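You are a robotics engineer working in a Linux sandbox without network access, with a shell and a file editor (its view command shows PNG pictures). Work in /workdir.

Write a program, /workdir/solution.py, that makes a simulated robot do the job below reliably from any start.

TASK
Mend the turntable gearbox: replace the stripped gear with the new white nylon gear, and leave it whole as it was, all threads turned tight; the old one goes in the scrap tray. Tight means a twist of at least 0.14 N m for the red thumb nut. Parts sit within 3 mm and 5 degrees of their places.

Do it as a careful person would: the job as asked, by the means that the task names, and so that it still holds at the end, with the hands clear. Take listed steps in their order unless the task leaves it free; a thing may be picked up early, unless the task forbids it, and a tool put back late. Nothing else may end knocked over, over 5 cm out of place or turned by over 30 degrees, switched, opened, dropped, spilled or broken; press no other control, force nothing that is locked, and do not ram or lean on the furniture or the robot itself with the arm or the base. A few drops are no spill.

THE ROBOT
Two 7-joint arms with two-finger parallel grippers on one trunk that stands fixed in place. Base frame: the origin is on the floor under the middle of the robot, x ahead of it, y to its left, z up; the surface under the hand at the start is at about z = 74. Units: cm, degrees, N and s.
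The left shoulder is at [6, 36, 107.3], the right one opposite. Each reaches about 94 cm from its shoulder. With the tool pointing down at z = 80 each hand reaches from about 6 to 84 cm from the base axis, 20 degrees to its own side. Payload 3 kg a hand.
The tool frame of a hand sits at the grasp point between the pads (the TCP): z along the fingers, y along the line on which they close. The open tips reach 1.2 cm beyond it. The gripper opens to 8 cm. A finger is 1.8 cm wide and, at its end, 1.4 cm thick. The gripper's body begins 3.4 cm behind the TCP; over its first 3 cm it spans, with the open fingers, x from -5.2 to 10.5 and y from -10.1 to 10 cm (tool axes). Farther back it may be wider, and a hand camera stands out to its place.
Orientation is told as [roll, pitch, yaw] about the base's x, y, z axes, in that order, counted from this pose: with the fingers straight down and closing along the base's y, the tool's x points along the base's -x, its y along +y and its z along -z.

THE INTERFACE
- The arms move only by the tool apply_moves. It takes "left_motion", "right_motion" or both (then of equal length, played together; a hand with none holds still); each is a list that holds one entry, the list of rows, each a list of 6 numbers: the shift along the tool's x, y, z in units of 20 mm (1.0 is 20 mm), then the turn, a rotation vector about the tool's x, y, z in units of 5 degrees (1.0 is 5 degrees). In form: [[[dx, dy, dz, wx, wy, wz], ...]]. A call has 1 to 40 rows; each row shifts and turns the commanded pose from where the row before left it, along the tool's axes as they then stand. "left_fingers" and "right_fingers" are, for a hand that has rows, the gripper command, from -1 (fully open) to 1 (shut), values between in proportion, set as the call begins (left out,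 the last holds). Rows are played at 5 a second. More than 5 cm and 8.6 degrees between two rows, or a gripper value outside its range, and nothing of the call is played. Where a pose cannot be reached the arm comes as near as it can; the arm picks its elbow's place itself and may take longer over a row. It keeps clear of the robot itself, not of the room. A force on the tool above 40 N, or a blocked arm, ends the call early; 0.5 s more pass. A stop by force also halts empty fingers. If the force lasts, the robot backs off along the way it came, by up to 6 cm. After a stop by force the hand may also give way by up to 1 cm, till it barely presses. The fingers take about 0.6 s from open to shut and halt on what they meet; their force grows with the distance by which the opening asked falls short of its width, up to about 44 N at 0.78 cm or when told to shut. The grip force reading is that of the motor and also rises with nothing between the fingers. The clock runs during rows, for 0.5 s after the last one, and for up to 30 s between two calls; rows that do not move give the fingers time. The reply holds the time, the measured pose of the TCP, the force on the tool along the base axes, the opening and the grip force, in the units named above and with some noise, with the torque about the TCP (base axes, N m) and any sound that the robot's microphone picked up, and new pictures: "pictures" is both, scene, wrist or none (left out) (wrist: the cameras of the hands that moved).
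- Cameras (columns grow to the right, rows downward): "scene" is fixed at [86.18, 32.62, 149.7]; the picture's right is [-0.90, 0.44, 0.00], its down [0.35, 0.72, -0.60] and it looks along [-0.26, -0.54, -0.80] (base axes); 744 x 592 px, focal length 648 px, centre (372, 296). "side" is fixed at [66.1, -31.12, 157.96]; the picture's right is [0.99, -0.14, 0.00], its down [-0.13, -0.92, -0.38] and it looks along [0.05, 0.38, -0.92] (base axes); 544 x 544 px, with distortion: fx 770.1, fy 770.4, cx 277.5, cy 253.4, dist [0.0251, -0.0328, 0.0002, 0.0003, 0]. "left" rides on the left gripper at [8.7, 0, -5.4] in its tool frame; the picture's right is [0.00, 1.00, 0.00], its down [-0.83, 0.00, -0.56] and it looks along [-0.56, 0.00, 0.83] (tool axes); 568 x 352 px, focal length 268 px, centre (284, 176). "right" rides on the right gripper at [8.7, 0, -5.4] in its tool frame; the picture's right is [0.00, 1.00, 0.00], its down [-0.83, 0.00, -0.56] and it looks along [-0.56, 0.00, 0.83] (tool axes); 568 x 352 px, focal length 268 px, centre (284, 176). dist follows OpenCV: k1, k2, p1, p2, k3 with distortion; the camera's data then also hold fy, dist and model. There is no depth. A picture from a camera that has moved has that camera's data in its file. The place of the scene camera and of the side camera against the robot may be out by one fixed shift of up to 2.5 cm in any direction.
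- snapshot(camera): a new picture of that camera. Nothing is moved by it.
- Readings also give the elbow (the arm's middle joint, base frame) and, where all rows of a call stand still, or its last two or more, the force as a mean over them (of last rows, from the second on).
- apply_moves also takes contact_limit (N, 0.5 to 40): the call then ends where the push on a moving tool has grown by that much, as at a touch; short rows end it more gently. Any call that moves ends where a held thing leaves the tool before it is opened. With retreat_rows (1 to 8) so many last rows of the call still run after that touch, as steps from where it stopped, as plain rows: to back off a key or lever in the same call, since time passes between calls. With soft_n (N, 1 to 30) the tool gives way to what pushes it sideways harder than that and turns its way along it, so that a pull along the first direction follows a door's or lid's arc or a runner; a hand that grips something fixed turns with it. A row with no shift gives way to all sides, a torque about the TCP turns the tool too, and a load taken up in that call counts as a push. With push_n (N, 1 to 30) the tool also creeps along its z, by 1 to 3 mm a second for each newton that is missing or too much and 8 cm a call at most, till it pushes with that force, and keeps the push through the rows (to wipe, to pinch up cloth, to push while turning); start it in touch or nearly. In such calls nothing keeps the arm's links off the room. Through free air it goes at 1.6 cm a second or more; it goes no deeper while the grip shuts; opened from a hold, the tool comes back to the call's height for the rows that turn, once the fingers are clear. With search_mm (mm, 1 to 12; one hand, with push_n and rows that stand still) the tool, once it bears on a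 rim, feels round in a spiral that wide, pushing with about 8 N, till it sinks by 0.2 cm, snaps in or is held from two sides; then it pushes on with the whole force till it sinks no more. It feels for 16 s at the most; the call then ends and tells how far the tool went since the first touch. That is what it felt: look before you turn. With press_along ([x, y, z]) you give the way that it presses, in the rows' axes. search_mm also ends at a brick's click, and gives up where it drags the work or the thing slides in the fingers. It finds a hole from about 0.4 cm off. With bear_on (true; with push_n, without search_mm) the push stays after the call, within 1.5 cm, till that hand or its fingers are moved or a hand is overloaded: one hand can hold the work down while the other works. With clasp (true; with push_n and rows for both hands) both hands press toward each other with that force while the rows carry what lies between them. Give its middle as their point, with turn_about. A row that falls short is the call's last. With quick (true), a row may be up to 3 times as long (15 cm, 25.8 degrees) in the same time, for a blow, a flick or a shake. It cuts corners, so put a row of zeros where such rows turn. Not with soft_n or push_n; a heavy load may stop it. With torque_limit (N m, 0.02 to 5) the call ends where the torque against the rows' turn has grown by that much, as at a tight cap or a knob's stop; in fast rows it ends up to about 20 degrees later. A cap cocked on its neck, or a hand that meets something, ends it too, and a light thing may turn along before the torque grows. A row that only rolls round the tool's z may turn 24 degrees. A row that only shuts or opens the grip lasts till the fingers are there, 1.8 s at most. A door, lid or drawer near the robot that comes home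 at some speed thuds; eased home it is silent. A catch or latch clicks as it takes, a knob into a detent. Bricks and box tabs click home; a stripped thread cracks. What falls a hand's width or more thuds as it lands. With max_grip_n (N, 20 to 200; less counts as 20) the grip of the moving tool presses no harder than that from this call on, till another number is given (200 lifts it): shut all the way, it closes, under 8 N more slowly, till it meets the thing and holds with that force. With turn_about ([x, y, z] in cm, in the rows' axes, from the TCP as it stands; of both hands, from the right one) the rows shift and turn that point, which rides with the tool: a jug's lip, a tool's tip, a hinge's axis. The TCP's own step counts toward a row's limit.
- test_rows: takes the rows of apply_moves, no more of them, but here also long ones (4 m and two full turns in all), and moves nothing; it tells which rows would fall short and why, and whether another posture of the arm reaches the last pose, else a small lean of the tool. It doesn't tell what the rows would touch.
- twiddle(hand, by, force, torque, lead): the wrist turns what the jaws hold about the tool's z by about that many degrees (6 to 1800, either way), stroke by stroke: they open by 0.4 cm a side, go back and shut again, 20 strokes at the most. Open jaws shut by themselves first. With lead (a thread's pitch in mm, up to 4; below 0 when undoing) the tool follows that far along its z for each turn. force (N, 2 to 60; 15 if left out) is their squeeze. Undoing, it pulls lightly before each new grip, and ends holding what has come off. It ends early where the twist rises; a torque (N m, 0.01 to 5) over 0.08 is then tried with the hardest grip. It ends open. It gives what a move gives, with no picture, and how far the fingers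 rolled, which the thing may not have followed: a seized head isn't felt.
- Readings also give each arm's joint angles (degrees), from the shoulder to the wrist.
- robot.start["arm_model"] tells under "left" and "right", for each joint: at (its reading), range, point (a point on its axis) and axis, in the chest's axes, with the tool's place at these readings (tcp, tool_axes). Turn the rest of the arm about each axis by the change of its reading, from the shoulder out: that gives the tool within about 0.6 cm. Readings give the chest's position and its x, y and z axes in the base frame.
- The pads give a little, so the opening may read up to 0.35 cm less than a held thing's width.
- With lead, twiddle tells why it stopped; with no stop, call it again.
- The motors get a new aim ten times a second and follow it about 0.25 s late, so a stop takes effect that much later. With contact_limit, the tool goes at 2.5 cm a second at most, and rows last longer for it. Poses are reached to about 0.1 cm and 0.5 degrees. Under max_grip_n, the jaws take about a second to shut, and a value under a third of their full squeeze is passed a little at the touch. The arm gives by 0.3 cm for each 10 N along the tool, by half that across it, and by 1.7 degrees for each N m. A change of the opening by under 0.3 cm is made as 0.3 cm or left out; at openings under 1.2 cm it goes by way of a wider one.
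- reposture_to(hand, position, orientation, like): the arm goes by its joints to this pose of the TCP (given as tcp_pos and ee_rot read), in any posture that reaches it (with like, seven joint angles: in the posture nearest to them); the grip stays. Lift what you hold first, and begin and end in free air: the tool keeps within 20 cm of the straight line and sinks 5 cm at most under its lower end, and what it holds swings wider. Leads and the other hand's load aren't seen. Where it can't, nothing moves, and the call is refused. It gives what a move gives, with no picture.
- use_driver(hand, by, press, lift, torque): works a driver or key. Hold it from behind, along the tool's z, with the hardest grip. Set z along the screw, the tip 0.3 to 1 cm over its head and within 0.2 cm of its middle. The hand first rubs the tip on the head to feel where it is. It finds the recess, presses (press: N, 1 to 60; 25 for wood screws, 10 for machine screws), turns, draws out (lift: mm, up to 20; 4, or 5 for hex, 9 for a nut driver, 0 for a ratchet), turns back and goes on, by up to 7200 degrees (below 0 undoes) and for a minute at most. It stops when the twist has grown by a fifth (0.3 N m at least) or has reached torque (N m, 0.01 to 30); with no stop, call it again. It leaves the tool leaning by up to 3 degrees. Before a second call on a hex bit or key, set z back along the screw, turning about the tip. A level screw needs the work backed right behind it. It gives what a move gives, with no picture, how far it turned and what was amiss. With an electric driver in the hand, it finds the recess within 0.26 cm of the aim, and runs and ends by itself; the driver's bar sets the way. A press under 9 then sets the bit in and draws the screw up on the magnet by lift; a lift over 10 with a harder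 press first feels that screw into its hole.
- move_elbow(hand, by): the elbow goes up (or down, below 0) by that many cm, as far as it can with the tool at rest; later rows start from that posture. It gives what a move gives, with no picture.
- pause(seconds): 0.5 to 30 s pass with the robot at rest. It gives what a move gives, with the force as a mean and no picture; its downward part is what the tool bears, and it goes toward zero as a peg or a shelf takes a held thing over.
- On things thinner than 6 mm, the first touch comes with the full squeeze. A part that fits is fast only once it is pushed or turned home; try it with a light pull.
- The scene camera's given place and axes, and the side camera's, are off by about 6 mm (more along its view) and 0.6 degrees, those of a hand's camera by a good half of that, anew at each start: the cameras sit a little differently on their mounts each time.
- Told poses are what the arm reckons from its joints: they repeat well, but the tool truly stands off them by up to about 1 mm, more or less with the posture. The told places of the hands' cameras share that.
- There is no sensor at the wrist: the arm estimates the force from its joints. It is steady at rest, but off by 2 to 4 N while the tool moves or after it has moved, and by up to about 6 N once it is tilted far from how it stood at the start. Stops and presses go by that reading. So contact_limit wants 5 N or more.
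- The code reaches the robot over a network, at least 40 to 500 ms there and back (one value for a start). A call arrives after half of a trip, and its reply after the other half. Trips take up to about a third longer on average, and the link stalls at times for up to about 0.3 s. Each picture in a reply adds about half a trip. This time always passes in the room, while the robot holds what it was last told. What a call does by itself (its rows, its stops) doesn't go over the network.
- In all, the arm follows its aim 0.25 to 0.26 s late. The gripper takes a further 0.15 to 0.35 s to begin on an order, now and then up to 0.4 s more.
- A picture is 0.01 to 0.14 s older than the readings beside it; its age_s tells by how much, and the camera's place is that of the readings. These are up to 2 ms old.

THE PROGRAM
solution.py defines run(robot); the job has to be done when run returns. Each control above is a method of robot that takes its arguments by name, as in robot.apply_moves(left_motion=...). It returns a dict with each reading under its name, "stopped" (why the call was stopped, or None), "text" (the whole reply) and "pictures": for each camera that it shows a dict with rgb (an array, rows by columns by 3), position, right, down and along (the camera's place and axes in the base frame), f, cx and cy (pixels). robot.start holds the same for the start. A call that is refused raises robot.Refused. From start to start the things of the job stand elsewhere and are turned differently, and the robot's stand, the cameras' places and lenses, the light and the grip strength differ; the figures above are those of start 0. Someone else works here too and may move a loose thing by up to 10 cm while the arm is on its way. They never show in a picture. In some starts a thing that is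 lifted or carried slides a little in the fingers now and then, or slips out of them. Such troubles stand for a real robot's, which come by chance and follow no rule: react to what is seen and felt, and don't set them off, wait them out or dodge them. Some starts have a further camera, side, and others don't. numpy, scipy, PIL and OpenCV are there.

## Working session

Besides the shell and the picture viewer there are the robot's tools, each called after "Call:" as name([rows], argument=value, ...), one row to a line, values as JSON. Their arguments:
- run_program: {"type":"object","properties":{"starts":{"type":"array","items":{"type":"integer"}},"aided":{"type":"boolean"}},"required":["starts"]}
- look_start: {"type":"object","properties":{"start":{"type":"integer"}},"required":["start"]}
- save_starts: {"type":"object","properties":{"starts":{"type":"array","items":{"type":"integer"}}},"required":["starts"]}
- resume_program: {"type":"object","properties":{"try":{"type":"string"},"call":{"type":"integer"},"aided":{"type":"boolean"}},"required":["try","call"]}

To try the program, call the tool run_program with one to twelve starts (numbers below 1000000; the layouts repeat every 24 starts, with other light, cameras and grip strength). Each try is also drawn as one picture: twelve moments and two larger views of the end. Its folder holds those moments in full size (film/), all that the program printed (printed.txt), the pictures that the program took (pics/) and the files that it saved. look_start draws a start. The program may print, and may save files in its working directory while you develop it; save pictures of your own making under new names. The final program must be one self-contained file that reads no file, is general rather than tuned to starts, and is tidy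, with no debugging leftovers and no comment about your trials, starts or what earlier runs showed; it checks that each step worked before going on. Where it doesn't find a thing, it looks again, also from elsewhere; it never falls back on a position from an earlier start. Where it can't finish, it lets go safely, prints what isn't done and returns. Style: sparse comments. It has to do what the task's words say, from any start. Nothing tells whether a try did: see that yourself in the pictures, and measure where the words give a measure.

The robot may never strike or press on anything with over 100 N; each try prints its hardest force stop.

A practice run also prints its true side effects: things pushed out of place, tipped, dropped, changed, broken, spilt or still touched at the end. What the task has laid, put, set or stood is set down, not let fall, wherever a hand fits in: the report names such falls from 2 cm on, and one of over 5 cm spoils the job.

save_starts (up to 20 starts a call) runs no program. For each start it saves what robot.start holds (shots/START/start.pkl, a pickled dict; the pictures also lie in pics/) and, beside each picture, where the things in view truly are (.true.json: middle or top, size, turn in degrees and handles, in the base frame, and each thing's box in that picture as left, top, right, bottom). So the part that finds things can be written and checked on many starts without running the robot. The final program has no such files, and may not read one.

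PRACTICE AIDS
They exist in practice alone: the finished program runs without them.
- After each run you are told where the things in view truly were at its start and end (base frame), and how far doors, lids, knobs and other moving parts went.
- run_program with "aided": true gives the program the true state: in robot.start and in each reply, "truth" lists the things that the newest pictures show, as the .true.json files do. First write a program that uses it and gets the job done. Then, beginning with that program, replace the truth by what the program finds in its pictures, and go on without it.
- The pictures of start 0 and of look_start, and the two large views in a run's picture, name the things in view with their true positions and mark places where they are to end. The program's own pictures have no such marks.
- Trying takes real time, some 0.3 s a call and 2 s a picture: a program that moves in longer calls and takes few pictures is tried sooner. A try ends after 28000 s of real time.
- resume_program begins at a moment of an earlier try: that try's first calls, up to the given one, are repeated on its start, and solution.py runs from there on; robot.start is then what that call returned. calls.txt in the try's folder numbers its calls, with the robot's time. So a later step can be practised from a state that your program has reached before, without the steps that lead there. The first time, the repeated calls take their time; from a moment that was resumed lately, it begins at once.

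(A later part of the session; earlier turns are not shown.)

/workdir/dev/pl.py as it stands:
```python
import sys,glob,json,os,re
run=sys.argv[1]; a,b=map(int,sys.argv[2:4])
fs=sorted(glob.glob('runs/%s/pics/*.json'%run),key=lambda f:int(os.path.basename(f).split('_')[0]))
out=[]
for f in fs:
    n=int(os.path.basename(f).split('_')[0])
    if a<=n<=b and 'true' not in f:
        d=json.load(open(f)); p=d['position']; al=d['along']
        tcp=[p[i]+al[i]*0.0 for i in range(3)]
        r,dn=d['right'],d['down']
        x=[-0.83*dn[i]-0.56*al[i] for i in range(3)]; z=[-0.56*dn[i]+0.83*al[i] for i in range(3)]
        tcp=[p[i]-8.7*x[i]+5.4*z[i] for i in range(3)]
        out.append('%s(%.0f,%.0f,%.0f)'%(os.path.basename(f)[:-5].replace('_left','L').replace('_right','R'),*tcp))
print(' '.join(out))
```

Call:
run_program(starts=[114,115,116,117,118,119,120,121,122,123,124,125])

```text
start 114: the program ran to its end; ended at 1317 s after 594 calls; force stops 0; side effects: none; picture: runs/050_start114/film.png
truly, at the start (base frame, cm): gearbox case middle [67.0, -4.8, 77.4], turned -5.0 degrees; brass gear middle [63.8, -6.3, 78.4], turned -5.0 degrees; white nylon gear middle [74.1, 14.4, 75.0], turned 2.0 degrees; black gear middle [70.5, -6.9, 78.4], turned -5.0 degrees; gearbox cover middle [66.8, -6.6, 79.8], turned -5.0 degrees; red thumb nut middle [59.7, -6.0, 80.9], turned -5.0 degrees; red thumb nut middle [74.0, -7.2, 80.9], turned -5.0 degrees; stripped gear middle [67.1, -6.6, 78.4], turned -5.0 degrees; scrap tray top [71.7, -20.4, 74.4], turned -95.0 degrees; blue t-shirt middle [74.5, 28.4, 76.6], its own corners (two of the hem, then the upper outer ends) [[65.7, 33.1, 74.2], [77.3, 21.3, 74.2], [79.2, 23.5, 75.6], [72.3, 35.8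, 74.1]], the middle of its top edge [85.2, 22.0, 74.8], 20% lying open; orange t-shirt middle [76.5, -36.5, 76.6], its own corners (two of the hem, then the upper outer ends) [[77.9, -26.6, 74.2], [70.8, -41.6, 74.2], [73.5, -42.6, 75.6], [82.7, -31.9, 74.1]], the middle of its top edge [74.1, -48.8, 74.8], 20% lying open; scrap tray middle [71.7, -20.4, 75.4], turned -95.0 degrees; rack jaw middle [88.5, 7.5, 76.5], turned 165.0 degrees; folded teal t-shirt middle [73.4, 53.1, 77.1], turned -89.0 degrees
truly, at the end (base frame, cm): gearbox case middle [67.0, -4.9, 77.4], turned -5.0 degrees; brass gear middle [63.8, -6.5, 78.4], turned -5.0 degrees; white nylon gear middle [67.1, -6.7, 78.4], turned -64.0 degrees; black gear middle [70.5, -7.0, 78.4], turned -5.0 degrees; gearbox cover middle [66.8, -6.8, 79.8], turned -5.0 degrees; red thumb nut middle [59.6, -6.1, 80.9], turned -37.0 degrees; red thumb nut middle [74.0, -7.3, 80.9], turned -16.0 degrees; stripped gear middle [71.7, -20.7, 75.4], turned -75.0 degrees; scrap tray top [71.7, -20.4, 74.4], turned -95.0 degrees; blue t-shirt middle [74.5, 28.4, 76.6], its own corners (two of the hem, then the upper outer ends) [[65.7, 33.1, 74.2], [77.3, 21.3, 74.2], [79.2, 23.5, 75.6], [72.3, 35.8, 74.1]], the middle of its top edge [85.2, 22.0, 74.8], 20% lying open; orange t-shirt middle [76.5, -36.5, 76.6], its own corners (two of the hem, then the upper outer ends) [[77.9, -26.6, 74.2], [70.8, -41.6, 74.2], [73.5, -42.6, 75.6], [82.7, -31.9, 74.1]], the middle of its top edge [74.1, -48.8, 74.8], 20% lying open; scrap tray middle [71.7, -20.4, 75.4], turned -95.0 degrees; folded teal t-shirt middle [73.4, 53.1, 77.1], turned -89.0 degrees; folded teal t-shirt middle [73.7, 52.3, 75.0], turned -91.0 degrees

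start 115: the program ran to its end; ended at 1237 s after 605 calls; force stops 0; side effects: none; picture: runs/050_start115/film.png
truly, at the start (base frame, cm): gearbox case middle [69.9, -3.9, 77.4], turned 23.0 degrees; brass gear middle [67.8, -6.7, 78.4], turned 23.0 degrees; white nylon gear middle [72.6, 8.4, 75.0], turned -33.0 degrees; black gear middle [74.0, -4.1, 78.4], turned 23.0 degrees; gearbox cover middle [70.5, -5.6, 79.8], turned 23.0 degrees; red thumb nut middle [63.9, -8.3, 80.9], turned 23.0 degrees; red thumb nut middle [77.2, -2.8, 80.9], turned 23.0 degrees; stripped gear middle [70.8, -5.4, 78.4], turned 23.0 degrees; scrap tray top [68.3, -20.2, 74.4], turned -82.0 degrees; blue t-shirt middle [74.5, 28.4, 76.6], its own corners (two of the hem, then the upper outer ends) [[65.7, 33.1, 74.2], [77.3, 21.3, 74.2], [79.2, 23.5, 75.6], [72.3, 35.8, 74.1]], the middle of its top edge [85.2, 22.0, 74.8], 20% lying open; scrap tray middle [68.3, -20.2, 75.4], turned -82.0 degrees; orange t-shirt middle [76.5, -36.5, 76.6], its own corners (two of the hem, then the upper outer ends) [[77.9, -26.6, 74.2], [70.8, -41.6, 74.2], [73.5, -42.6, 75.6], [82.7, -31.9, 74.1]], the middle of its top edge [74.1, -48.8, 74.8], 20% lying open; rack jaw middle [88.5, 7.5, 76.5], turned 165.0 degrees; folded teal t-shirt middle [73.4, 53.1, 77.1], turned -89.0 degrees
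truly, at the end (base frame, cm): gearbox case middle [69.8, -3.8, 77.4], turned 22.0 degrees; brass gear middle [67.6, -6.5, 78.4], turned 22.0 degrees; white nylon gear middle [70.7, -5.3, 78.4], turned -98.0 degrees; black gear middle [73.8, -4.0, 78.4], turned 22.0 degrees; gearbox cover middle [70.4, -5.4, 79.8], turned 22.0 degrees; red thumb nut middle [63.8, -8.1, 80.9], turned -116.0 degrees; red thumb nut middle [77.1, -2.7, 80.9], turned -64.0 degrees; stripped gear middle [68.1, -20.1, 75.4], turned -45.0 degrees; scrap tray top [68.3, -20.2, 74.4], turned -82.0 degrees; scrap tray middle [68.3, -20.2, 75.4], turned -82.0 degrees; blue t-shirt middle [74.5, 28.4, 76.6], its own corners (two of the hem, then the upper outer ends) [[65.7, 33.1, 74.2], [77.3, 21.3, 74.2], [79.2, 23.5, 75.6], [72.3, 35.8, 74.1]], the middle of its top edge [85.2, 22.0, 74.8], 20% lying open; orange t-shirt middle [76.5, -36.5, 76.6], its own corners (two of the hem, then the upper outer ends) [[77.9, -26.6, 74.2], [70.8, -41.6, 74.2], [73.5, -42.6, 75.6], [82.7, -31.9, 74.1]], the middle of its top edge [74.1, -48.8, 74.8], 20% lying open; folded teal t-shirt middle [73.4, 53.1, 77.1], turned -89.0 degrees; folded teal t-shirt middle [73.7, 52.3, 75.0], turned -91.0 degrees

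start 116: the program ran to its end; ended at 1302 s after 707 calls; force stops 0; side effects: none; picture: runs/050_start116/film.png
truly, at the start (base frame, cm): gearbox case middle [75.2, -5.2, 77.4], turned -1.0 degrees; brass gear middle [72.2, -7.0, 78.4], turned -1.0 degrees; white nylon gear middle [76.3, 6.0, 75.0], turned 8.0 degrees; black gear middle [78.9, -7.1, 78.4], turned -1.0 degrees; gearbox cover middle [75.2, -7.0, 79.8], turned -1.0 degrees; red thumb nut middle [68.0, -6.9, 80.9], turned -1.0 degrees; red thumb nut middle [82.4, -7.2, 80.9], turned -1.0 degrees; stripped gear middle [75.5, -7.0, 78.4], turned -1.0 degrees; scrap tray top [83.3, -20.8, 74.4], turned -100.0 degrees; blue t-shirt middle [79.5, 23.4, 76.6], its own corners (two of the hem, then the upper outer ends) [[70.7, 28.1, 74.2], [82.3, 16.3, 74.2], [84.2, 18.5, 75.6], [77.3, 30.8, 74.1]], the middle of its top edge [90.2, 17.0, 74.8], 20% lying open; orange t-shirt middle [81.5, -41.5, 76.6], its own corners (two of the hem, then the upper outer ends) [[82.9, -31.6, 74.2], [75.8, -46.6, 74.2], [78.5, -47.6, 75.6], [87.7, -36.9, 74.1]], the middle of its top edge [79.1, -53.8, 74.8], 20% lying open
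truly, at the end (base frame, cm): gearbox case middle [75.2, -5.3, 77.4], turned -1.0 degrees; brass gear middle [72.2, -7.0, 78.4], turned -1.0 degrees; white nylon gear middle [75.5, -7.1, 78.4], turned -51.0 degrees; black gear middle [78.9, -7.2, 78.4], turned -1.0 degrees; gearbox cover middle [75.2, -7.1, 79.8], turned -1.0 degrees; red thumb nut middle [68.0, -6.9, 80.9], turned -23.0 degrees; red thumb nut middle [82.3, -7.3, 80.9], turned 82.0 degrees; stripped gear middle [83.1, -21.2, 75.4], turned -59.0 degrees; scrap tray top [83.4, -20.8, 74.4], turned -100.0 degrees; folded teal t-shirt middle [78.4, 48.1, 77.1], turned -89.0 degrees; blue t-shirt middle [79.5, 23.4, 76.6], its own corners (two of the hem, then the upper outer ends) [[70.7, 28.1, 74.2], [82.3, 16.3, 74.2], [84.2, 18.5, 75.6], [77.3, 30.8, 74.1]], the middle of its top edge [90.2, 17.0, 74.8], 20% lying open; orange t-shirt middle [81.5, -41.5, 76.6], its own corners (two of the hem, then the upper outer ends) [[82.9, -31.6, 74.2], [75.8, -46.6, 74.2], [78.5, -47.6, 75.6], [87.7, -36.9, 74.1]], the middle of its top edge [79.1, -53.8, 74.8], 20% lying open; folded teal t-shirt middle [78.7, 47.3, 75.0], turned -91.0 degrees; scrap tray middle [83.4, -20.8, 75.4], turned -100.0 degrees

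start 117: the program ran to its end; ended at 1202 s after 646 calls; force stops 0; side effects: none; picture: runs/050_start117/film.png
truly, at the start (base frame, cm): gearbox case middle [66.1, 0.9, 77.4], turned 21.0 degrees; brass gear middle [63.9, -1.8, 78.4], turned 21.0 degrees; white nylon gear middle [73.5, 14.5, 75.0], turned -22.0 degrees; black gear middle [70.2, 0.5, 78.4], turned 21.0 degrees; gearbox cover middle [66.7, -0.8, 79.8], turned 21.0 degrees; red thumb nut middle [59.9, -3.3, 80.9], turned 21.0 degrees; red thumb nut middle [73.4, 1.7, 80.9], turned 21.0 degrees; stripped gear middle [67.0, -0.7, 78.4], turned 21.0 degrees; scrap tray top [68.2, -17.2, 74.4], turned -72.0 degrees; blue t-shirt middle [74.5, 33.4, 76.6], its own corners (two of the hem, then the upper outer ends) [[65.7, 38.1, 74.2], [77.3, 26.3, 74.2], [79.2, 28.5, 75.6], [72.3, 40.8, 74.1]], the middle of its top edge [85.2, 27.0, 74.8], 20% lying open; scrap tray middle [68.2, -17.2, 75.4], turned -72.0 degrees; orange t-shirt middle [76.5, -31.5, 76.6], its own corners (two of the hem, then the upper outer ends) [[77.9, -21.6, 74.2], [70.8, -36.6, 74.2], [73.5, -37.6, 75.6], [82.7, -26.9, 74.1]], the middle of its top edge [74.1, -43.8, 74.8], 20% lying open; rack jaw middle [88.5, 12.5, 76.5], turned 165.0 degrees; folded teal t-shirt middle [73.4, 58.1, 77.1], turned -89.0 degrees; folded teal t-shirt middle [73.7, 57.3, 75.0], turned -91.0 degrees
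truly, at the end (base frame, cm): gearbox case middle [65.9, 0.8, 77.4], turned 21.0 degrees; brass gear middle [63.8, -2.0, 78.4], turned 21.0 degrees; white nylon gear middle [66.8, -0.8, 78.4], turned -89.0 degrees; black gear middle [70.0, 0.5, 78.4], turned 21.0 degrees; gearbox cover middle [66.5, -0.9, 79.8], turned 21.0 degrees; red thumb nut middle [59.8, -3.5, 80.9], turned 11.0 degrees; red thumb nut middle [73.2, 1.7, 80.9], turned -7.0 degrees; stripped gear middle [68.2, -17.3, 75.4], turned -59.0 degrees; scrap tray top [68.2, -17.2, 74.4], turned -72.0 degrees; blue t-shirt middle [74.5, 33.4, 76.6], its own corners (two of the hem, then the upper outer ends) [[65.7, 38.1, 74.2], [77.3, 26.3, 74.2], [79.2, 28.5, 75.6], [72.3, 40.8, 74.1]], the middle of its top edge [85.2, 27.0, 74.8], 20% lying open; scrap tray middle [68.2, -17.2, 75.4], turned -72.0 degrees; orange t-shirt middle [76.5, -31.5, 76.6], its own corners (two of the hem, then the upper outer ends) [[77.9, -21.6, 74.2], [70.8, -36.6, 74.2], [73.5, -37.6, 75.6], [82.7, -26.9, 74.1]], the middle of its top edge [74.1, -43.8, 74.8], 20% lying open; folded teal t-shirt middle [73.4, 58.1, 77.1], turned -89.0 degrees; folded teal t-shirt middle [73.7, 57.3, 75.0], turned -91.0 degrees

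start 118: the program ran to its end; ended at 1192 s after 625 calls; force stops 0; side effects: none; picture: runs/050_start118/film.png
truly, at the start (base frame, cm): gearbox case middle [68.4, -9.1, 77.4], turned 5.0 degrees; brass gear middle [65.6, -11.1, 78.4], turned 5.0 degrees; white nylon gear middle [74.3, 6.4, 75.0], turned -11.0 degrees; black gear middle [72.2, -10.6, 78.4], turned 5.0 degrees; gearbox cover middle [68.5, -10.9, 79.8], turned 5.0 degrees; red thumb nut middle [61.4, -11.5, 80.9], turned 5.0 degrees; red thumb nut middle [75.7, -10.3, 80.9], turned 5.0 degrees; stripped gear middle [68.8, -10.9, 78.4], turned 5.0 degrees; scrap tray top [68.9, -28.2, 74.4], turned -97.0 degrees; scrap tray middle [68.9, -28.2, 75.4], turned -97.0 degrees; orange t-shirt middle [76.5, -41.5, 76.6], its own corners (two of the hem, then the upper outer ends) [[77.9, -31.6, 74.2], [70.8, -46.6, 74.2], [73.5, -47.6, 75.6], [82.7, -36.9, 74.1]], the middle of its top edge [74.1, -53.8, 74.8], 20% lying open; blue t-shirt middle [74.5, 23.4, 76.6], its own corners (two of the hem, then the upper outer ends) [[65.7, 28.1, 74.2], [77.3, 16.3, 74.2], [79.2, 18.5, 75.6], [72.3, 30.8, 74.1]], the middle of its top edge [85.2, 17.0, 74.8], 20% lying open
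truly, at the end (base frame, cm): gearbox case middle [68.3, -9.1, 77.4], turned 4.0 degrees; brass gear middle [65.5, -11.2, 78.4], turned 4.0 degrees; white nylon gear middle [68.8, -10.9, 78.4], turned -56.0 degrees; black gear middle [72.1, -10.7, 78.4], turned 4.0 degrees; gearbox cover middle [68.5, -11.0, 79.8], turned 4.0 degrees; red thumb nut middle [61.3, -11.5, 80.9], turned 62.0 degrees; red thumb nut middle [75.7, -10.4, 80.9], turned -42.0 degrees; stripped gear middle [68.8, -28.1, 75.4], turned -60.0 degrees; scrap tray top [68.9, -28.2, 74.4], turned -97.0 degrees; scrap tray middle [68.9, -28.2, 75.4], turned -97.0 degrees; blue t-shirt middle [74.5, 23.4, 76.6], its own corners (two of the hem, then the upper outer ends) [[65.7, 28.1, 74.2], [77.3, 16.3, 74.2], [79.2, 18.5, 75.6], [72.3, 30.8, 74.1]], the middle of its top edge [85.2, 17.0, 74.8], 20% lying open; orange t-shirt middle [76.5, -41.5, 76.6], its own corners (two of the hem, then the upper outer ends) [[77.9, -31.6, 74.2], [70.8, -46.6, 74.2], [73.5, -47.6, 75.6], [82.7, -36.9, 74.1]], the middle of its top edge [74.1, -53.8, 74.8], 20% lying open; folded teal t-shirt middle [73.7, 47.3, 75.0], turned -91.0 degrees

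start 119: the program ran to its end; ended at 1214 s after 593 calls; force stops 0; side effects: none; picture: runs/050_start119/film.png
truly, at the start (base frame, cm): gearbox case middle [65.4, 5.2, 77.4], turned 10.0 degrees; brass gear middle [62.7, 2.9, 78.4], turned 10.0 degrees; white nylon gear middle [75.1, 23.8, 75.0], turned -16.0 degrees; black gear middle [69.3, 4.1, 78.4], turned 10.0 degrees; gearbox cover middle [65.7, 3.4, 79.8], turned 10.0 degrees; red thumb nut middle [58.6, 2.1, 80.9], turned 10.0 degrees; red thumb nut middle [72.8, 4.8, 80.9], turned 10.0 degrees; stripped gear middle [66.0, 3.5, 78.4], turned 10.0 degrees; scrap tray top [68.1, -12.4, 74.4], turned -89.0 degrees; scrap tray middle [68.1, -12.4, 75.4], turned -89.0 degrees; orange t-shirt middle [76.5, -26.5, 76.6], its own corners (two of the hem, then the upper outer ends) [[77.9, -16.6, 74.2], [70.8, -31.6, 74.2], [73.5, -32.6, 75.6], [82.7, -21.9, 74.1]], the middle of its top edge [74.1, -38.8, 74.8], 20% lying open; blue t-shirt middle [74.5, 38.4, 76.6], its own corners (two of the hem, then the upper outer ends) [[65.7, 43.1, 74.2], [77.3, 31.3, 74.2], [79.2, 33.5, 75.6], [72.3, 45.8, 74.1]], the middle of its top edge [85.2, 32.0, 74.8], 20% lying open
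truly, at the end (base frame, cm): gearbox case middle [65.4, 5.2, 77.4], turned 11.0 degrees; brass gear middle [62.8, 2.9, 78.4], turned 11.0 degrees; white nylon gear middle [66.0, 3.5, 78.4], turned -69.0 degrees; black gear middle [69.3, 4.1, 78.4], turned 11.0 degrees; gearbox cover middle [65.7, 3.4, 79.8], turned 11.0 degrees; red thumb nut middle [58.7, 2.0, 80.9], turned -15.0 degrees; red thumb nut middle [72.8, 4.8, 80.9], turned -32.0 degrees; stripped gear middle [68.0, -12.2, 75.4], turned -60.0 degrees; scrap tray top [68.1, -12.4, 74.4], turned -89.0 degrees; blue t-shirt middle [74.5, 38.4, 76.6], its own corners (two of the hem, then the upper outer ends) [[65.7, 43.1, 74.2], [77.3, 31.3, 74.2], [79.2, 33.5, 75.6], [72.3, 45.8, 74.1]], the middle of its top edge [85.2, 32.0, 74.8], 20% lying open; orange t-shirt middle [76.5, -26.5, 76.6], its own corners (two of the hem, then the upper outer ends) [[77.9, -16.6, 74.2], [70.8, -31.6, 74.2], [73.5, -32.6, 75.6], [82.7, -21.9, 74.1]], the middle of its top edge [74.1, -38.8, 74.8], 20% lying open; scrap tray middle [68.1, -12.4, 75.4], turned -89.0 degrees; folded teal t-shirt middle [73.7, 62.3, 75.0], turned -91.0 degrees

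start 120: the program ran to its end; ended at 1372 s after 687 calls; force stops 0; side effects: none; picture: runs/050_start120/film.png
truly, at the start (base frame, cm): gearbox case middle [79.3, -4.3, 77.4], turned 3.0 degrees; brass gear middle [76.4, -6.3, 78.4], turned 3.0 degrees; white nylon gear middle [76.8, 10.8, 75.0], turned -8.0 degrees; black gear middle [83.1, -5.9, 78.4], turned 3.0 degrees; gearbox cover middle [79.4, -6.1, 79.8], turned 3.0 degrees; red thumb nut middle [72.2, -6.5, 80.9], turned 3.0 degrees; red thumb nut middle [86.6, -5.8, 80.9], turned 3.0 degrees; stripped gear middle [79.7, -6.1, 78.4], turned 3.0 degrees; scrap tray top [79.2, -19.2, 74.4], turned -90.0 degrees; blue t-shirt middle [74.5, 28.4, 76.6], its own corners (two of the hem, then the upper outer ends) [[65.7, 33.1, 74.2], [77.3, 21.3, 74.2], [79.2, 23.5, 75.6], [72.3, 35.8, 74.1]], the middle of its top edge [85.2, 22.0, 74.8], 20% lying open; orange t-shirt middle [76.5, -36.5, 76.6], its own corners (two of the hem, then the upper outer ends) [[77.9, -26.6, 74.2], [70.8, -41.6, 74.2], [73.5, -42.6, 75.6], [82.7, -31.9, 74.1]], the middle of its top edge [74.1, -48.8, 74.8], 20% lying open; rack jaw middle [88.5, 7.5, 76.5], turned 165.0 degrees; scrap tray middle [79.2, -19.2, 75.4], turned -90.0 degrees; folded teal t-shirt middle [73.4, 53.1, 77.1], turned -89.0 degrees; folded teal t-shirt middle [73.7, 52.3, 75.0], turned -91.0 degrees
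truly, at the end (base frame, cm): gearbox case middle [79.3, -4.3, 77.4], turned 3.0 degrees; brass gear middle [76.4, -6.2, 78.4], turned 3.0 degrees; white nylon gear middle [79.7, -6.1, 78.4], turned -47.0 degrees; black gear middle [83.1, -5.9, 78.4], turned 3.0 degrees; gearbox cover middle [79.5, -6.1, 79.8], turned 3.0 degrees; red thumb nut middle [72.2, -6.5, 80.9], turned -19.0 degrees; red thumb nut middle [86.6, -5.7, 80.9], turned -153.0 degrees; stripped gear middle [79.1, -19.2, 75.4], turned -75.0 degrees; scrap tray top [79.2, -19.2, 74.4], turned -90.0 degrees; blue t-shirt middle [74.5, 28.4, 76.6], its own corners (two of the hem, then the upper outer ends) [[65.7, 33.1, 74.2], [77.3, 21.3, 74.2], [79.2, 23.5, 75.6], [72.3, 35.8, 74.1]], the middle of its top edge [85.2, 22.0, 74.8], 20% lying open; orange t-shirt middle [76.5, -36.5, 76.6], its own corners (two of the hem, then the upper outer ends) [[77.9, -26.6, 74.2], [70.8, -41.6, 74.2], [73.5, -42.6, 75.6], [82.7, -31.9, 74.1]], the middle of its top edge [74.1, -48.8, 74.8], 20% lying open; folded teal t-shirt middle [73.4, 53.1, 77.1], turned -89.0 degrees; folded teal t-shirt middle [73.7, 52.3, 75.0], turned -91.0 degrees; scrap tray middle [79.2, -19.2, 75.4], turned -90.0 degrees

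start 121: the program ran to its end; ended at 1180 s after 621 calls; force stops 0; side effects: none; picture: runs/050_start121/film.png
truly, at the start (base frame, cm): gearbox case middle [66.6, -4.0, 77.4], turned -15.0 degrees; brass gear middle [63.2, -5.0, 78.4], turned -15.0 degrees; white nylon gear middle [78.6, 9.5, 75.0], turned 0.0 degrees; black gear middle [69.7, -6.7, 78.4], turned -15.0 degrees; gearbox cover middle [66.1, -5.8, 79.8], turned -15.0 degrees; red thumb nut middle [59.2, -3.9, 80.9], turned -15.0 degrees; red thumb nut middle [73.1, -7.6, 80.9], turned -15.0 degrees; stripped gear middle [66.4, -5.8, 78.4], turned -15.0 degrees; scrap tray top [71.9, -18.5, 74.4], turned -88.0 degrees; blue t-shirt middle [74.5, 28.4, 76.6], its own corners (two of the hem, then the upper outer ends) [[65.7, 33.1, 74.2], [77.3, 21.3, 74.2], [79.2, 23.5, 75.6], [72.3, 35.8, 74.1]], the middle of its top edge [85.2, 22.0, 74.8], 20% lying open; scrap tray middle [71.9, -18.5, 75.4], turned -88.0 degrees; rack jaw middle [88.5, 7.5, 76.5], turned 165.0 degrees; orange t-shirt middle [76.5, -36.5, 76.6], its own corners (two of the hem, then the upper outer ends) [[77.9, -26.6, 74.2], [70.8, -41.6, 74.2], [73.5, -42.6, 75.6], [82.7, -31.9, 74.1]], the middle of its top edge [74.1, -48.8, 74.8], 20% lying open; folded teal t-shirt middle [73.4, 53.1, 77.1], turned -89.0 degrees
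truly, at the end (base frame, cm): gearbox case middle [66.6, -4.0, 77.4], turned -15.0 degrees; brass gear middle [63.3, -5.0, 78.4], turned -15.0 degrees; white nylon gear middle [66.4, -5.8, 78.4], turned -55.0 degrees; black gear middle [69.7, -6.7, 78.4], turned -15.0 degrees; gearbox cover middle [66.2, -5.8, 79.8], turned -15.0 degrees; red thumb nut middle [59.2, -3.9, 80.9], turned -39.0 degrees; red thumb nut middle [73.1, -7.6, 80.9], turned -26.0 degrees; stripped gear middle [70.8, -18.5, 75.4], turned -16.0 degrees; scrap tray top [71.9, -18.5, 74.4], turned -88.0 degrees; blue t-shirt middle [74.5, 28.4, 76.6], its own corners (two of the hem, then the upper outer ends) [[65.7, 33.1, 74.2], [77.3, 21.3, 74.2], [79.2, 23.5, 75.6], [72.3, 35.8, 74.1]], the middle of its top edge [85.2, 22.0, 74.8], 20% lying open; orange t-shirt middle [76.5, -36.5, 76.6], its own corners (two of the hem, then the upper outer ends) [[77.9, -26.6, 74.2], [70.8, -41.6, 74.2], [73.5, -42.6, 75.6], [82.7, -31.9, 74.1]], the middle of its top edge [74.1, -48.8, 74.8], 20% lying open; scrap tray middle [71.9, -18.5, 75.4], turned -88.0 degrees; folded teal t-shirt middle [73.4, 53.1, 77.1], turned -89.0 degrees; folded teal t-shirt middle [73.7, 52.3, 75.0], turned -91.0 degrees

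start 122: the program ran to its end; ended at 1170 s after 620 calls; force stops 0; side effects: none; picture: runs/050_start122/film.png
truly, at the start (base frame, cm): gearbox case middle [66.8, -0.7, 77.4], turned -14.0 degrees; brass gear middle [63.4, -1.7, 78.4], turned -14.0 degrees; white nylon gear middle [75.5, 11.2, 75.0], turned 19.0 degrees; black gear middle [70.0, -3.3, 78.4], turned -14.0 degrees; gearbox cover middle [66.4, -2.5, 79.8], turned -14.0 degrees; red thumb nut middle [59.4, -0.8, 80.9], turned -14.0 degrees; red thumb nut middle [73.4, -4.1, 80.9], turned -14.0 degrees; stripped gear middle [66.7, -2.5, 78.4], turned -14.0 degrees; scrap tray top [70.7, -14.8, 74.4], turned 15.0 degrees; scrap tray middle [70.7, -14.8, 75.4], turned 15.0 degrees; orange t-shirt middle [76.5, -36.5, 76.6], its own corners (two of the hem, then the upper outer ends) [[77.9, -26.6, 74.2], [70.8, -41.6, 74.2], [73.5, -42.6, 75.6], [82.7, -31.9, 74.1]], the middle of its top edge [74.1, -48.8, 74.8], 20% lying open; blue t-shirt middle [74.5, 28.4, 76.6], its own corners (two of the hem, then the upper outer ends) [[65.7, 33.1, 74.2], [77.3, 21.3, 74.2], [79.2, 23.5, 75.6], [72.3, 35.8, 74.1]], the middle of its top edge [85.2, 22.0, 74.8], 20% lying open; rack jaw middle [88.5, 7.5, 76.5], turned 165.0 degrees
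truly, at the end (base frame, cm): gearbox case middle [66.8, -0.7, 77.4], turned -14.0 degrees; brass gear middle [63.5, -1.7, 78.4], turned -14.0 degrees; white nylon gear middle [66.7, -2.4, 78.4], turned -34.0 degrees; black gear middle [70.0, -3.2, 78.4], turned -13.0 degrees; gearbox cover middle [66.4, -2.5, 79.8], turned -14.0 degrees; red thumb nut middle [59.4, -0.7, 80.9], turned 9.0 degrees; red thumb nut middle [73.4, -4.1, 80.9], turned -23.0 degrees; stripped gear middle [70.9, -14.7, 75.4], turned 30.0 degrees; scrap tray top [70.7, -14.8, 74.4], turned 15.0 degrees; blue t-shirt middle [74.5, 28.4, 76.6], its own corners (two of the hem, then the upper outer ends) [[65.7, 33.1, 74.2], [77.3, 21.3, 74.2], [79.2, 23.5, 75.6], [72.3, 35.8, 74.1]], the middle of its top edge [85.2, 22.0, 74.8], 20% lying open; orange t-shirt middle [76.5, -36.5, 76.6], its own corners (two of the hem, then the upper outer ends) [[77.9, -26.6, 74.2], [70.8, -41.6, 74.2], [73.5, -42.6, 75.6], [82.7, -31.9, 74.1]], the middle of its top edge [74.1, -48.8, 74.8], 20% lying open; scrap tray middle [70.7, -14.8, 75.4], turned 15.0 degrees; folded teal t-shirt middle [73.4, 53.1, 77.1], turned -89.0 degrees; folded teal t-shirt middle [73.7, 52.3, 75.0], turned -91.0 degrees

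start 123: the program ran to its end; ended at 1166 s after 616 calls; force stops 0; side effects: none; picture: runs/050_start123/film.png
truly, at the start (base frame, cm): gearbox case middle [62.1, 3.8, 77.4], turned 58.0 degrees; brass gear middle [62.1, 0.3, 78.4], turned 58.0 degrees; white nylon gear middle [77.9, 7.6, 75.0], turned 14.0 degrees; black gear middle [65.6, 6.0, 78.4], turned 58.0 degrees; gearbox cover middle [63.7, 2.8, 79.8], turned 58.0 degrees; red thumb nut middle [59.9, -3.3, 80.9], turned 58.0 degrees; red thumb nut middle [67.5, 9.0, 80.9], turned 58.0 degrees; stripped gear middle [63.8, 3.1, 78.4], turned 58.0 degrees; scrap tray top [71.8, -16.4, 74.4], turned -21.0 degrees; blue t-shirt middle [74.5, 28.4, 76.6], its own corners (two of the hem, then the upper outer ends) [[65.7, 33.1, 74.2], [77.3, 21.3, 74.2], [79.2, 23.5, 75.6], [72.3, 35.8, 74.1]], the middle of its top edge [85.2, 22.0, 74.8], 20% lying open; folded teal t-shirt middle [73.4, 53.1, 77.1], turned -89.0 degrees; folded teal t-shirt middle [73.7, 52.3, 75.0], turned -91.0 degrees; scrap tray middle [71.8, -16.4, 75.4], turned -21.0 degrees; orange t-shirt middle [76.5, -36.5, 76.6], its own corners (two of the hem, then the upper outer ends) [[77.9, -26.6, 74.2], [70.8, -41.6, 74.2], [73.5, -42.6, 75.6], [82.7, -31.9, 74.1]], the middle of its top edge [74.1, -48.8, 74.8], 20% lying open; rack jaw middle [88.5, 7.5, 76.5], turned 165.0 degrees
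truly, at the end (base frame, cm): gearbox case middle [62.1, 3.8, 77.4], turned 59.0 degrees; brass gear middle [62.1, 0.3, 78.4], turned 59.0 degrees; white nylon gear middle [63.8, 3.1, 78.4], turned -22.0 degrees; black gear middle [65.6, 6.0, 78.4], turned 59.0 degrees; gearbox cover middle [63.6, 2.8, 79.8], turned 59.0 degrees; red thumb nut middle [59.9, -3.3, 80.9], turned -76.0 degrees; red thumb nut middle [67.4, 9.0, 80.9], turned -50.0 degrees; stripped gear middle [72.0, -16.3, 75.4], turned -30.0 degrees; scrap tray top [71.8, -16.4, 74.4], turned -21.0 degrees; blue t-shirt middle [74.5, 28.4, 76.6], its own corners (two of the hem, then the upper outer ends) [[65.7, 33.1, 74.2], [77.3, 21.3, 74.2], [79.2, 23.5, 75.6], [72.3, 35.8, 74.1]], the middle of its top edge [85.2, 22.0, 74.8], 20% lying open; orange t-shirt middle [76.5, -36.5, 76.6], its own corners (two of the hem, then the upper outer ends) [[77.9, -26.6, 74.2], [70.8, -41.6, 74.2], [73.5, -42.6, 75.6], [82.7, -31.9, 74.1]], the middle of its top edge [74.1, -48.8, 74.8], 20% lying open; scrap tray middle [71.8, -16.4, 75.4], turned -21.0 degrees; folded teal t-shirt middle [73.4, 53.1, 77.1], turned -89.0 degrees; folded teal t-shirt middle [73.7, 52.3, 75.0], turned -91.0 degrees

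start 124: the program ran to its end; ended at 1390 s after 686 calls; force stops 0; side effects: none; picture: runs/050_start124/film.png
truly, at the start (base frame, cm): gearbox case middle [72.4, 6.7, 77.4], turned -32.0 degrees; brass gear middle [68.9, 6.7, 78.4], turned -32.0 degrees; white nylon gear middle [84.1, 21.1, 75.0], turned 13.0 degrees; black gear middle [74.6, 3.2, 78.4], turned -32.0 degrees; gearbox cover middle [71.5, 5.2, 79.8], turned -32.0 degrees; red thumb nut middle [65.3, 8.9, 80.9], turned -32.0 degrees; red thumb nut middle [77.6, 1.4, 80.9], turned -32.0 degrees; stripped gear middle [71.7, 5.0, 78.4], turned -32.0 degrees; scrap tray top [74.1, -12.0, 74.4], turned -106.0 degrees; scrap tray middle [74.1, -12.0, 75.4], turned -106.0 degrees; orange t-shirt middle [81.5, -26.5, 76.6], its own corners (two of the hem, then the upper outer ends) [[82.9, -16.6, 74.2], [75.8, -31.6, 74.2], [78.5, -32.6, 75.6], [87.7, -21.9, 74.1]], the middle of its top edge [79.1, -38.8, 74.8], 20% lying open; blue t-shirt middle [79.5, 38.4, 76.6], its own corners (two of the hem, then the upper outer ends) [[70.7, 43.1, 74.2], [82.3, 31.3, 74.2], [84.2, 33.5, 75.6], [77.3, 45.8, 74.1]], the middle of its top edge [90.2, 32.0, 74.8], 20% lying open; rack jaw middle [93.5, 17.5, 76.5], turned 165.0 degrees
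truly, at the end (base frame, cm): gearbox case middle [72.5, 6.8, 77.4], turned -31.0 degrees; brass gear middle [69.0, 6.8, 78.4], turned -31.0 degrees; white nylon gear middle [71.8, 5.1, 78.4], turned -71.0 degrees; black gear middle [74.7, 3.4, 78.4], turned -31.0 degrees; gearbox cover middle [71.5, 5.2, 79.8], turned -31.0 degrees; red thumb nut middle [65.4, 9.0, 80.9], turned -51.0 degrees; red thumb nut middle [77.7, 1.5, 80.9], turned -174.0 degrees; stripped gear middle [73.9, -12.0, 75.4], turned -76.0 degrees; scrap tray top [74.1, -11.9, 74.4], turned -106.0 degrees; blue t-shirt middle [79.5, 38.4, 76.6], its own corners (two of the hem, then the upper outer ends) [[70.7, 43.1, 74.2], [82.3, 31.3, 74.2], [84.2, 33.5, 75.6], [77.3, 45.8, 74.1]], the middle of its top edge [90.2, 32.0, 74.8], 20% lying open; orange t-shirt middle [81.5, -26.5, 76.6], its own corners (two of the hem, then the upper outer ends) [[82.9, -16.6, 74.2], [75.8, -31.6, 74.2], [78.5, -32.6, 75.6], [87.7, -21.9, 74.1]], the middle of its top edge [79.1, -38.8, 74.8], 20% lying open; scrap tray middle [74.1, -11.9, 75.4], turned -106.0 degrees

start 125: the program ran to its end; ended at 1352 s after 635 calls; force stops 0; side effects: none; picture: runs/050_start125/film.png
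truly, at the start (base frame, cm): gearbox case middle [66.8, -9.7, 77.4], turned -17.0 degrees; brass gear middle [63.4, -10.6, 78.4], turned -17.0 degrees; white nylon gear middle [77.2, 7.3, 75.0], turned -25.0 degrees; black gear middle [69.9, -12.5, 78.4], turned -17.0 degrees; gearbox cover middle [66.3, -11.4, 79.8], turned -17.0 degrees; red thumb nut middle [59.4, -9.4, 80.9], turned -17.0 degrees; red thumb nut middle [73.2, -13.5, 80.9], turned -17.0 degrees; stripped gear middle [66.6, -11.5, 78.4], turned -17.0 degrees; scrap tray top [73.8, -24.7, 74.4], turned -93.0 degrees; orange t-shirt middle [76.5, -41.5, 76.6], its own corners (two of the hem, then the upper outer ends) [[77.9, -31.6, 74.2], [70.8, -46.6, 74.2], [73.5, -47.6, 75.6], [82.7, -36.9, 74.1]], the middle of its top edge [74.1, -53.8, 74.8], 20% lying open; blue t-shirt middle [74.5, 23.4, 76.6], its own corners (two of the hem, then the upper outer ends) [[65.7, 28.1, 74.2], [77.3, 16.3, 74.2], [79.2, 18.5, 75.6], [72.3, 30.8, 74.1]], the middle of its top edge [85.2, 17.0, 74.8], 20% lying open; scrap tray middle [73.8, -24.7, 75.4], turned -93.0 degrees
truly, at the end (base frame, cm): gearbox case middle [66.9, -9.7, 77.4], turned -17.0 degrees; brass gear middle [63.5, -10.6, 78.4], turned -16.0 degrees; white nylon gear middle [66.6, -11.5, 78.4], turned -77.0 degrees; black gear middle [69.9, -12.5, 78.4], turned -17.0 degrees; gearbox cover middle [66.3, -11.5, 79.8], turned -17.0 degrees; red thumb nut middle [59.4, -9.4, 80.9], turned -38.0 degrees; red thumb nut middle [73.2, -13.5, 80.9], turned -34.0 degrees; stripped gear middle [73.6, -26.1, 75.4], turned -75.0 degrees; scrap tray top [73.8, -24.7, 74.4], turned -93.0 degrees; folded teal t-shirt middle [73.4, 48.1, 77.1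], turned -89.0 degrees; scrap tray middle [73.8, -24.7, 75.4], turned -93.0 degrees; blue t-shirt middle [74.5, 23.4, 76.6], its own corners (two of the hem, then the upper outer ends) [[65.7, 28.1, 74.2], [77.3, 16.3, 74.2], [79.2, 18.5, 75.6], [72.3, 30.8, 74.1]], the middle of its top edge [85.2, 17.0, 74.8], 20% lying open; orange t-shirt middle [76.5, -41.5, 76.6], its own corners (two of the hem, then the upper outer ends) [[77.9, -31.6, 74.2], [70.8, -46.6, 74.2], [73.5, -47.6, 75.6], [82.7, -36.9, 74.1]], the middle of its top edge [74.1, -53.8, 74.8], 20% lying open; folded teal t-shirt middle [73.7, 47.3, 75.0], turned -91.0 degrees
```

```bash
cd /workdir; wc -c runs/050_start*/printed.txt; for s in $(seq 114 125); do echo "== $s"; python dev/pl.py 050_start$s 0 2000 | tr ' ' '\n' | awk -F'[(,)]' '$4<=80' | tr '\n' ' '; echo; done
```

```text
0 runs/050_start114/printed.txt
0 runs/050_start115/printed.txt
0 runs/050_start116/printed.txt
0 runs/050_start117/printed.txt
0 runs/050_start118/printed.txt
0 runs/050_start119/printed.txt
0 runs/050_start120/printed.txt
0 runs/050_start121/printed.txt
0 runs/050_start122/printed.txt
0 runs/050_start123/printed.txt
0 runs/050_start124/printed.txt
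0 runs/050_start125/printed.txt
0 total
== 114
286L(74,14,79) 406R(64,13,78) 487R(65,7,78) 586R(62,-16,78) 
== 115
297L(72,8,78) 412R(62,15,78) 490R(77,-12,78) 595R(65,9,78) 
== 116
338L(76,6,78) 454R(66,8,78) 531R(68,-16,78) 629R(73,-19,78) 668R(70,-24,78) 
== 117
287L(73,15,78) 405R(60,11,78) 448R(57,20,78) 526R(75,-8,78) 631L(64,15,77) 
== 118
284R(74,6,79) 402R(70,5,78) 469R(65,4,77) 569R(80,-18,78) 
== 119
281L(75,24,78) 402R(62,16,78) 477L(66,13,78) 580L(73,14,78) 
== 120
342L(77,10,79) 463R(63,12,78) 539R(63,-16,78) 651R(67,8,78) 
== 121
285L(78,9,78) 403R(60,16,79) 477R(64,10,78) 585R(61,-15,78) 
== 122
286L(76,11,79) 402R(61,14,78) 478R(62,-16,78) 579R(59,-10,78) 
== 123
293L(78,8,79) 416R(75,-3,79) 488R(69,-6,78) 598L(58,19,78) 
== 124
343L(84,21,78) 465R(64,-12,78) 539L(78,11,78) 642L(65,-5,77) 
== 125
288L(77,7,78) 411R(65,6,78) 485R(64,-20,77) 594R(72,3,78) 
```

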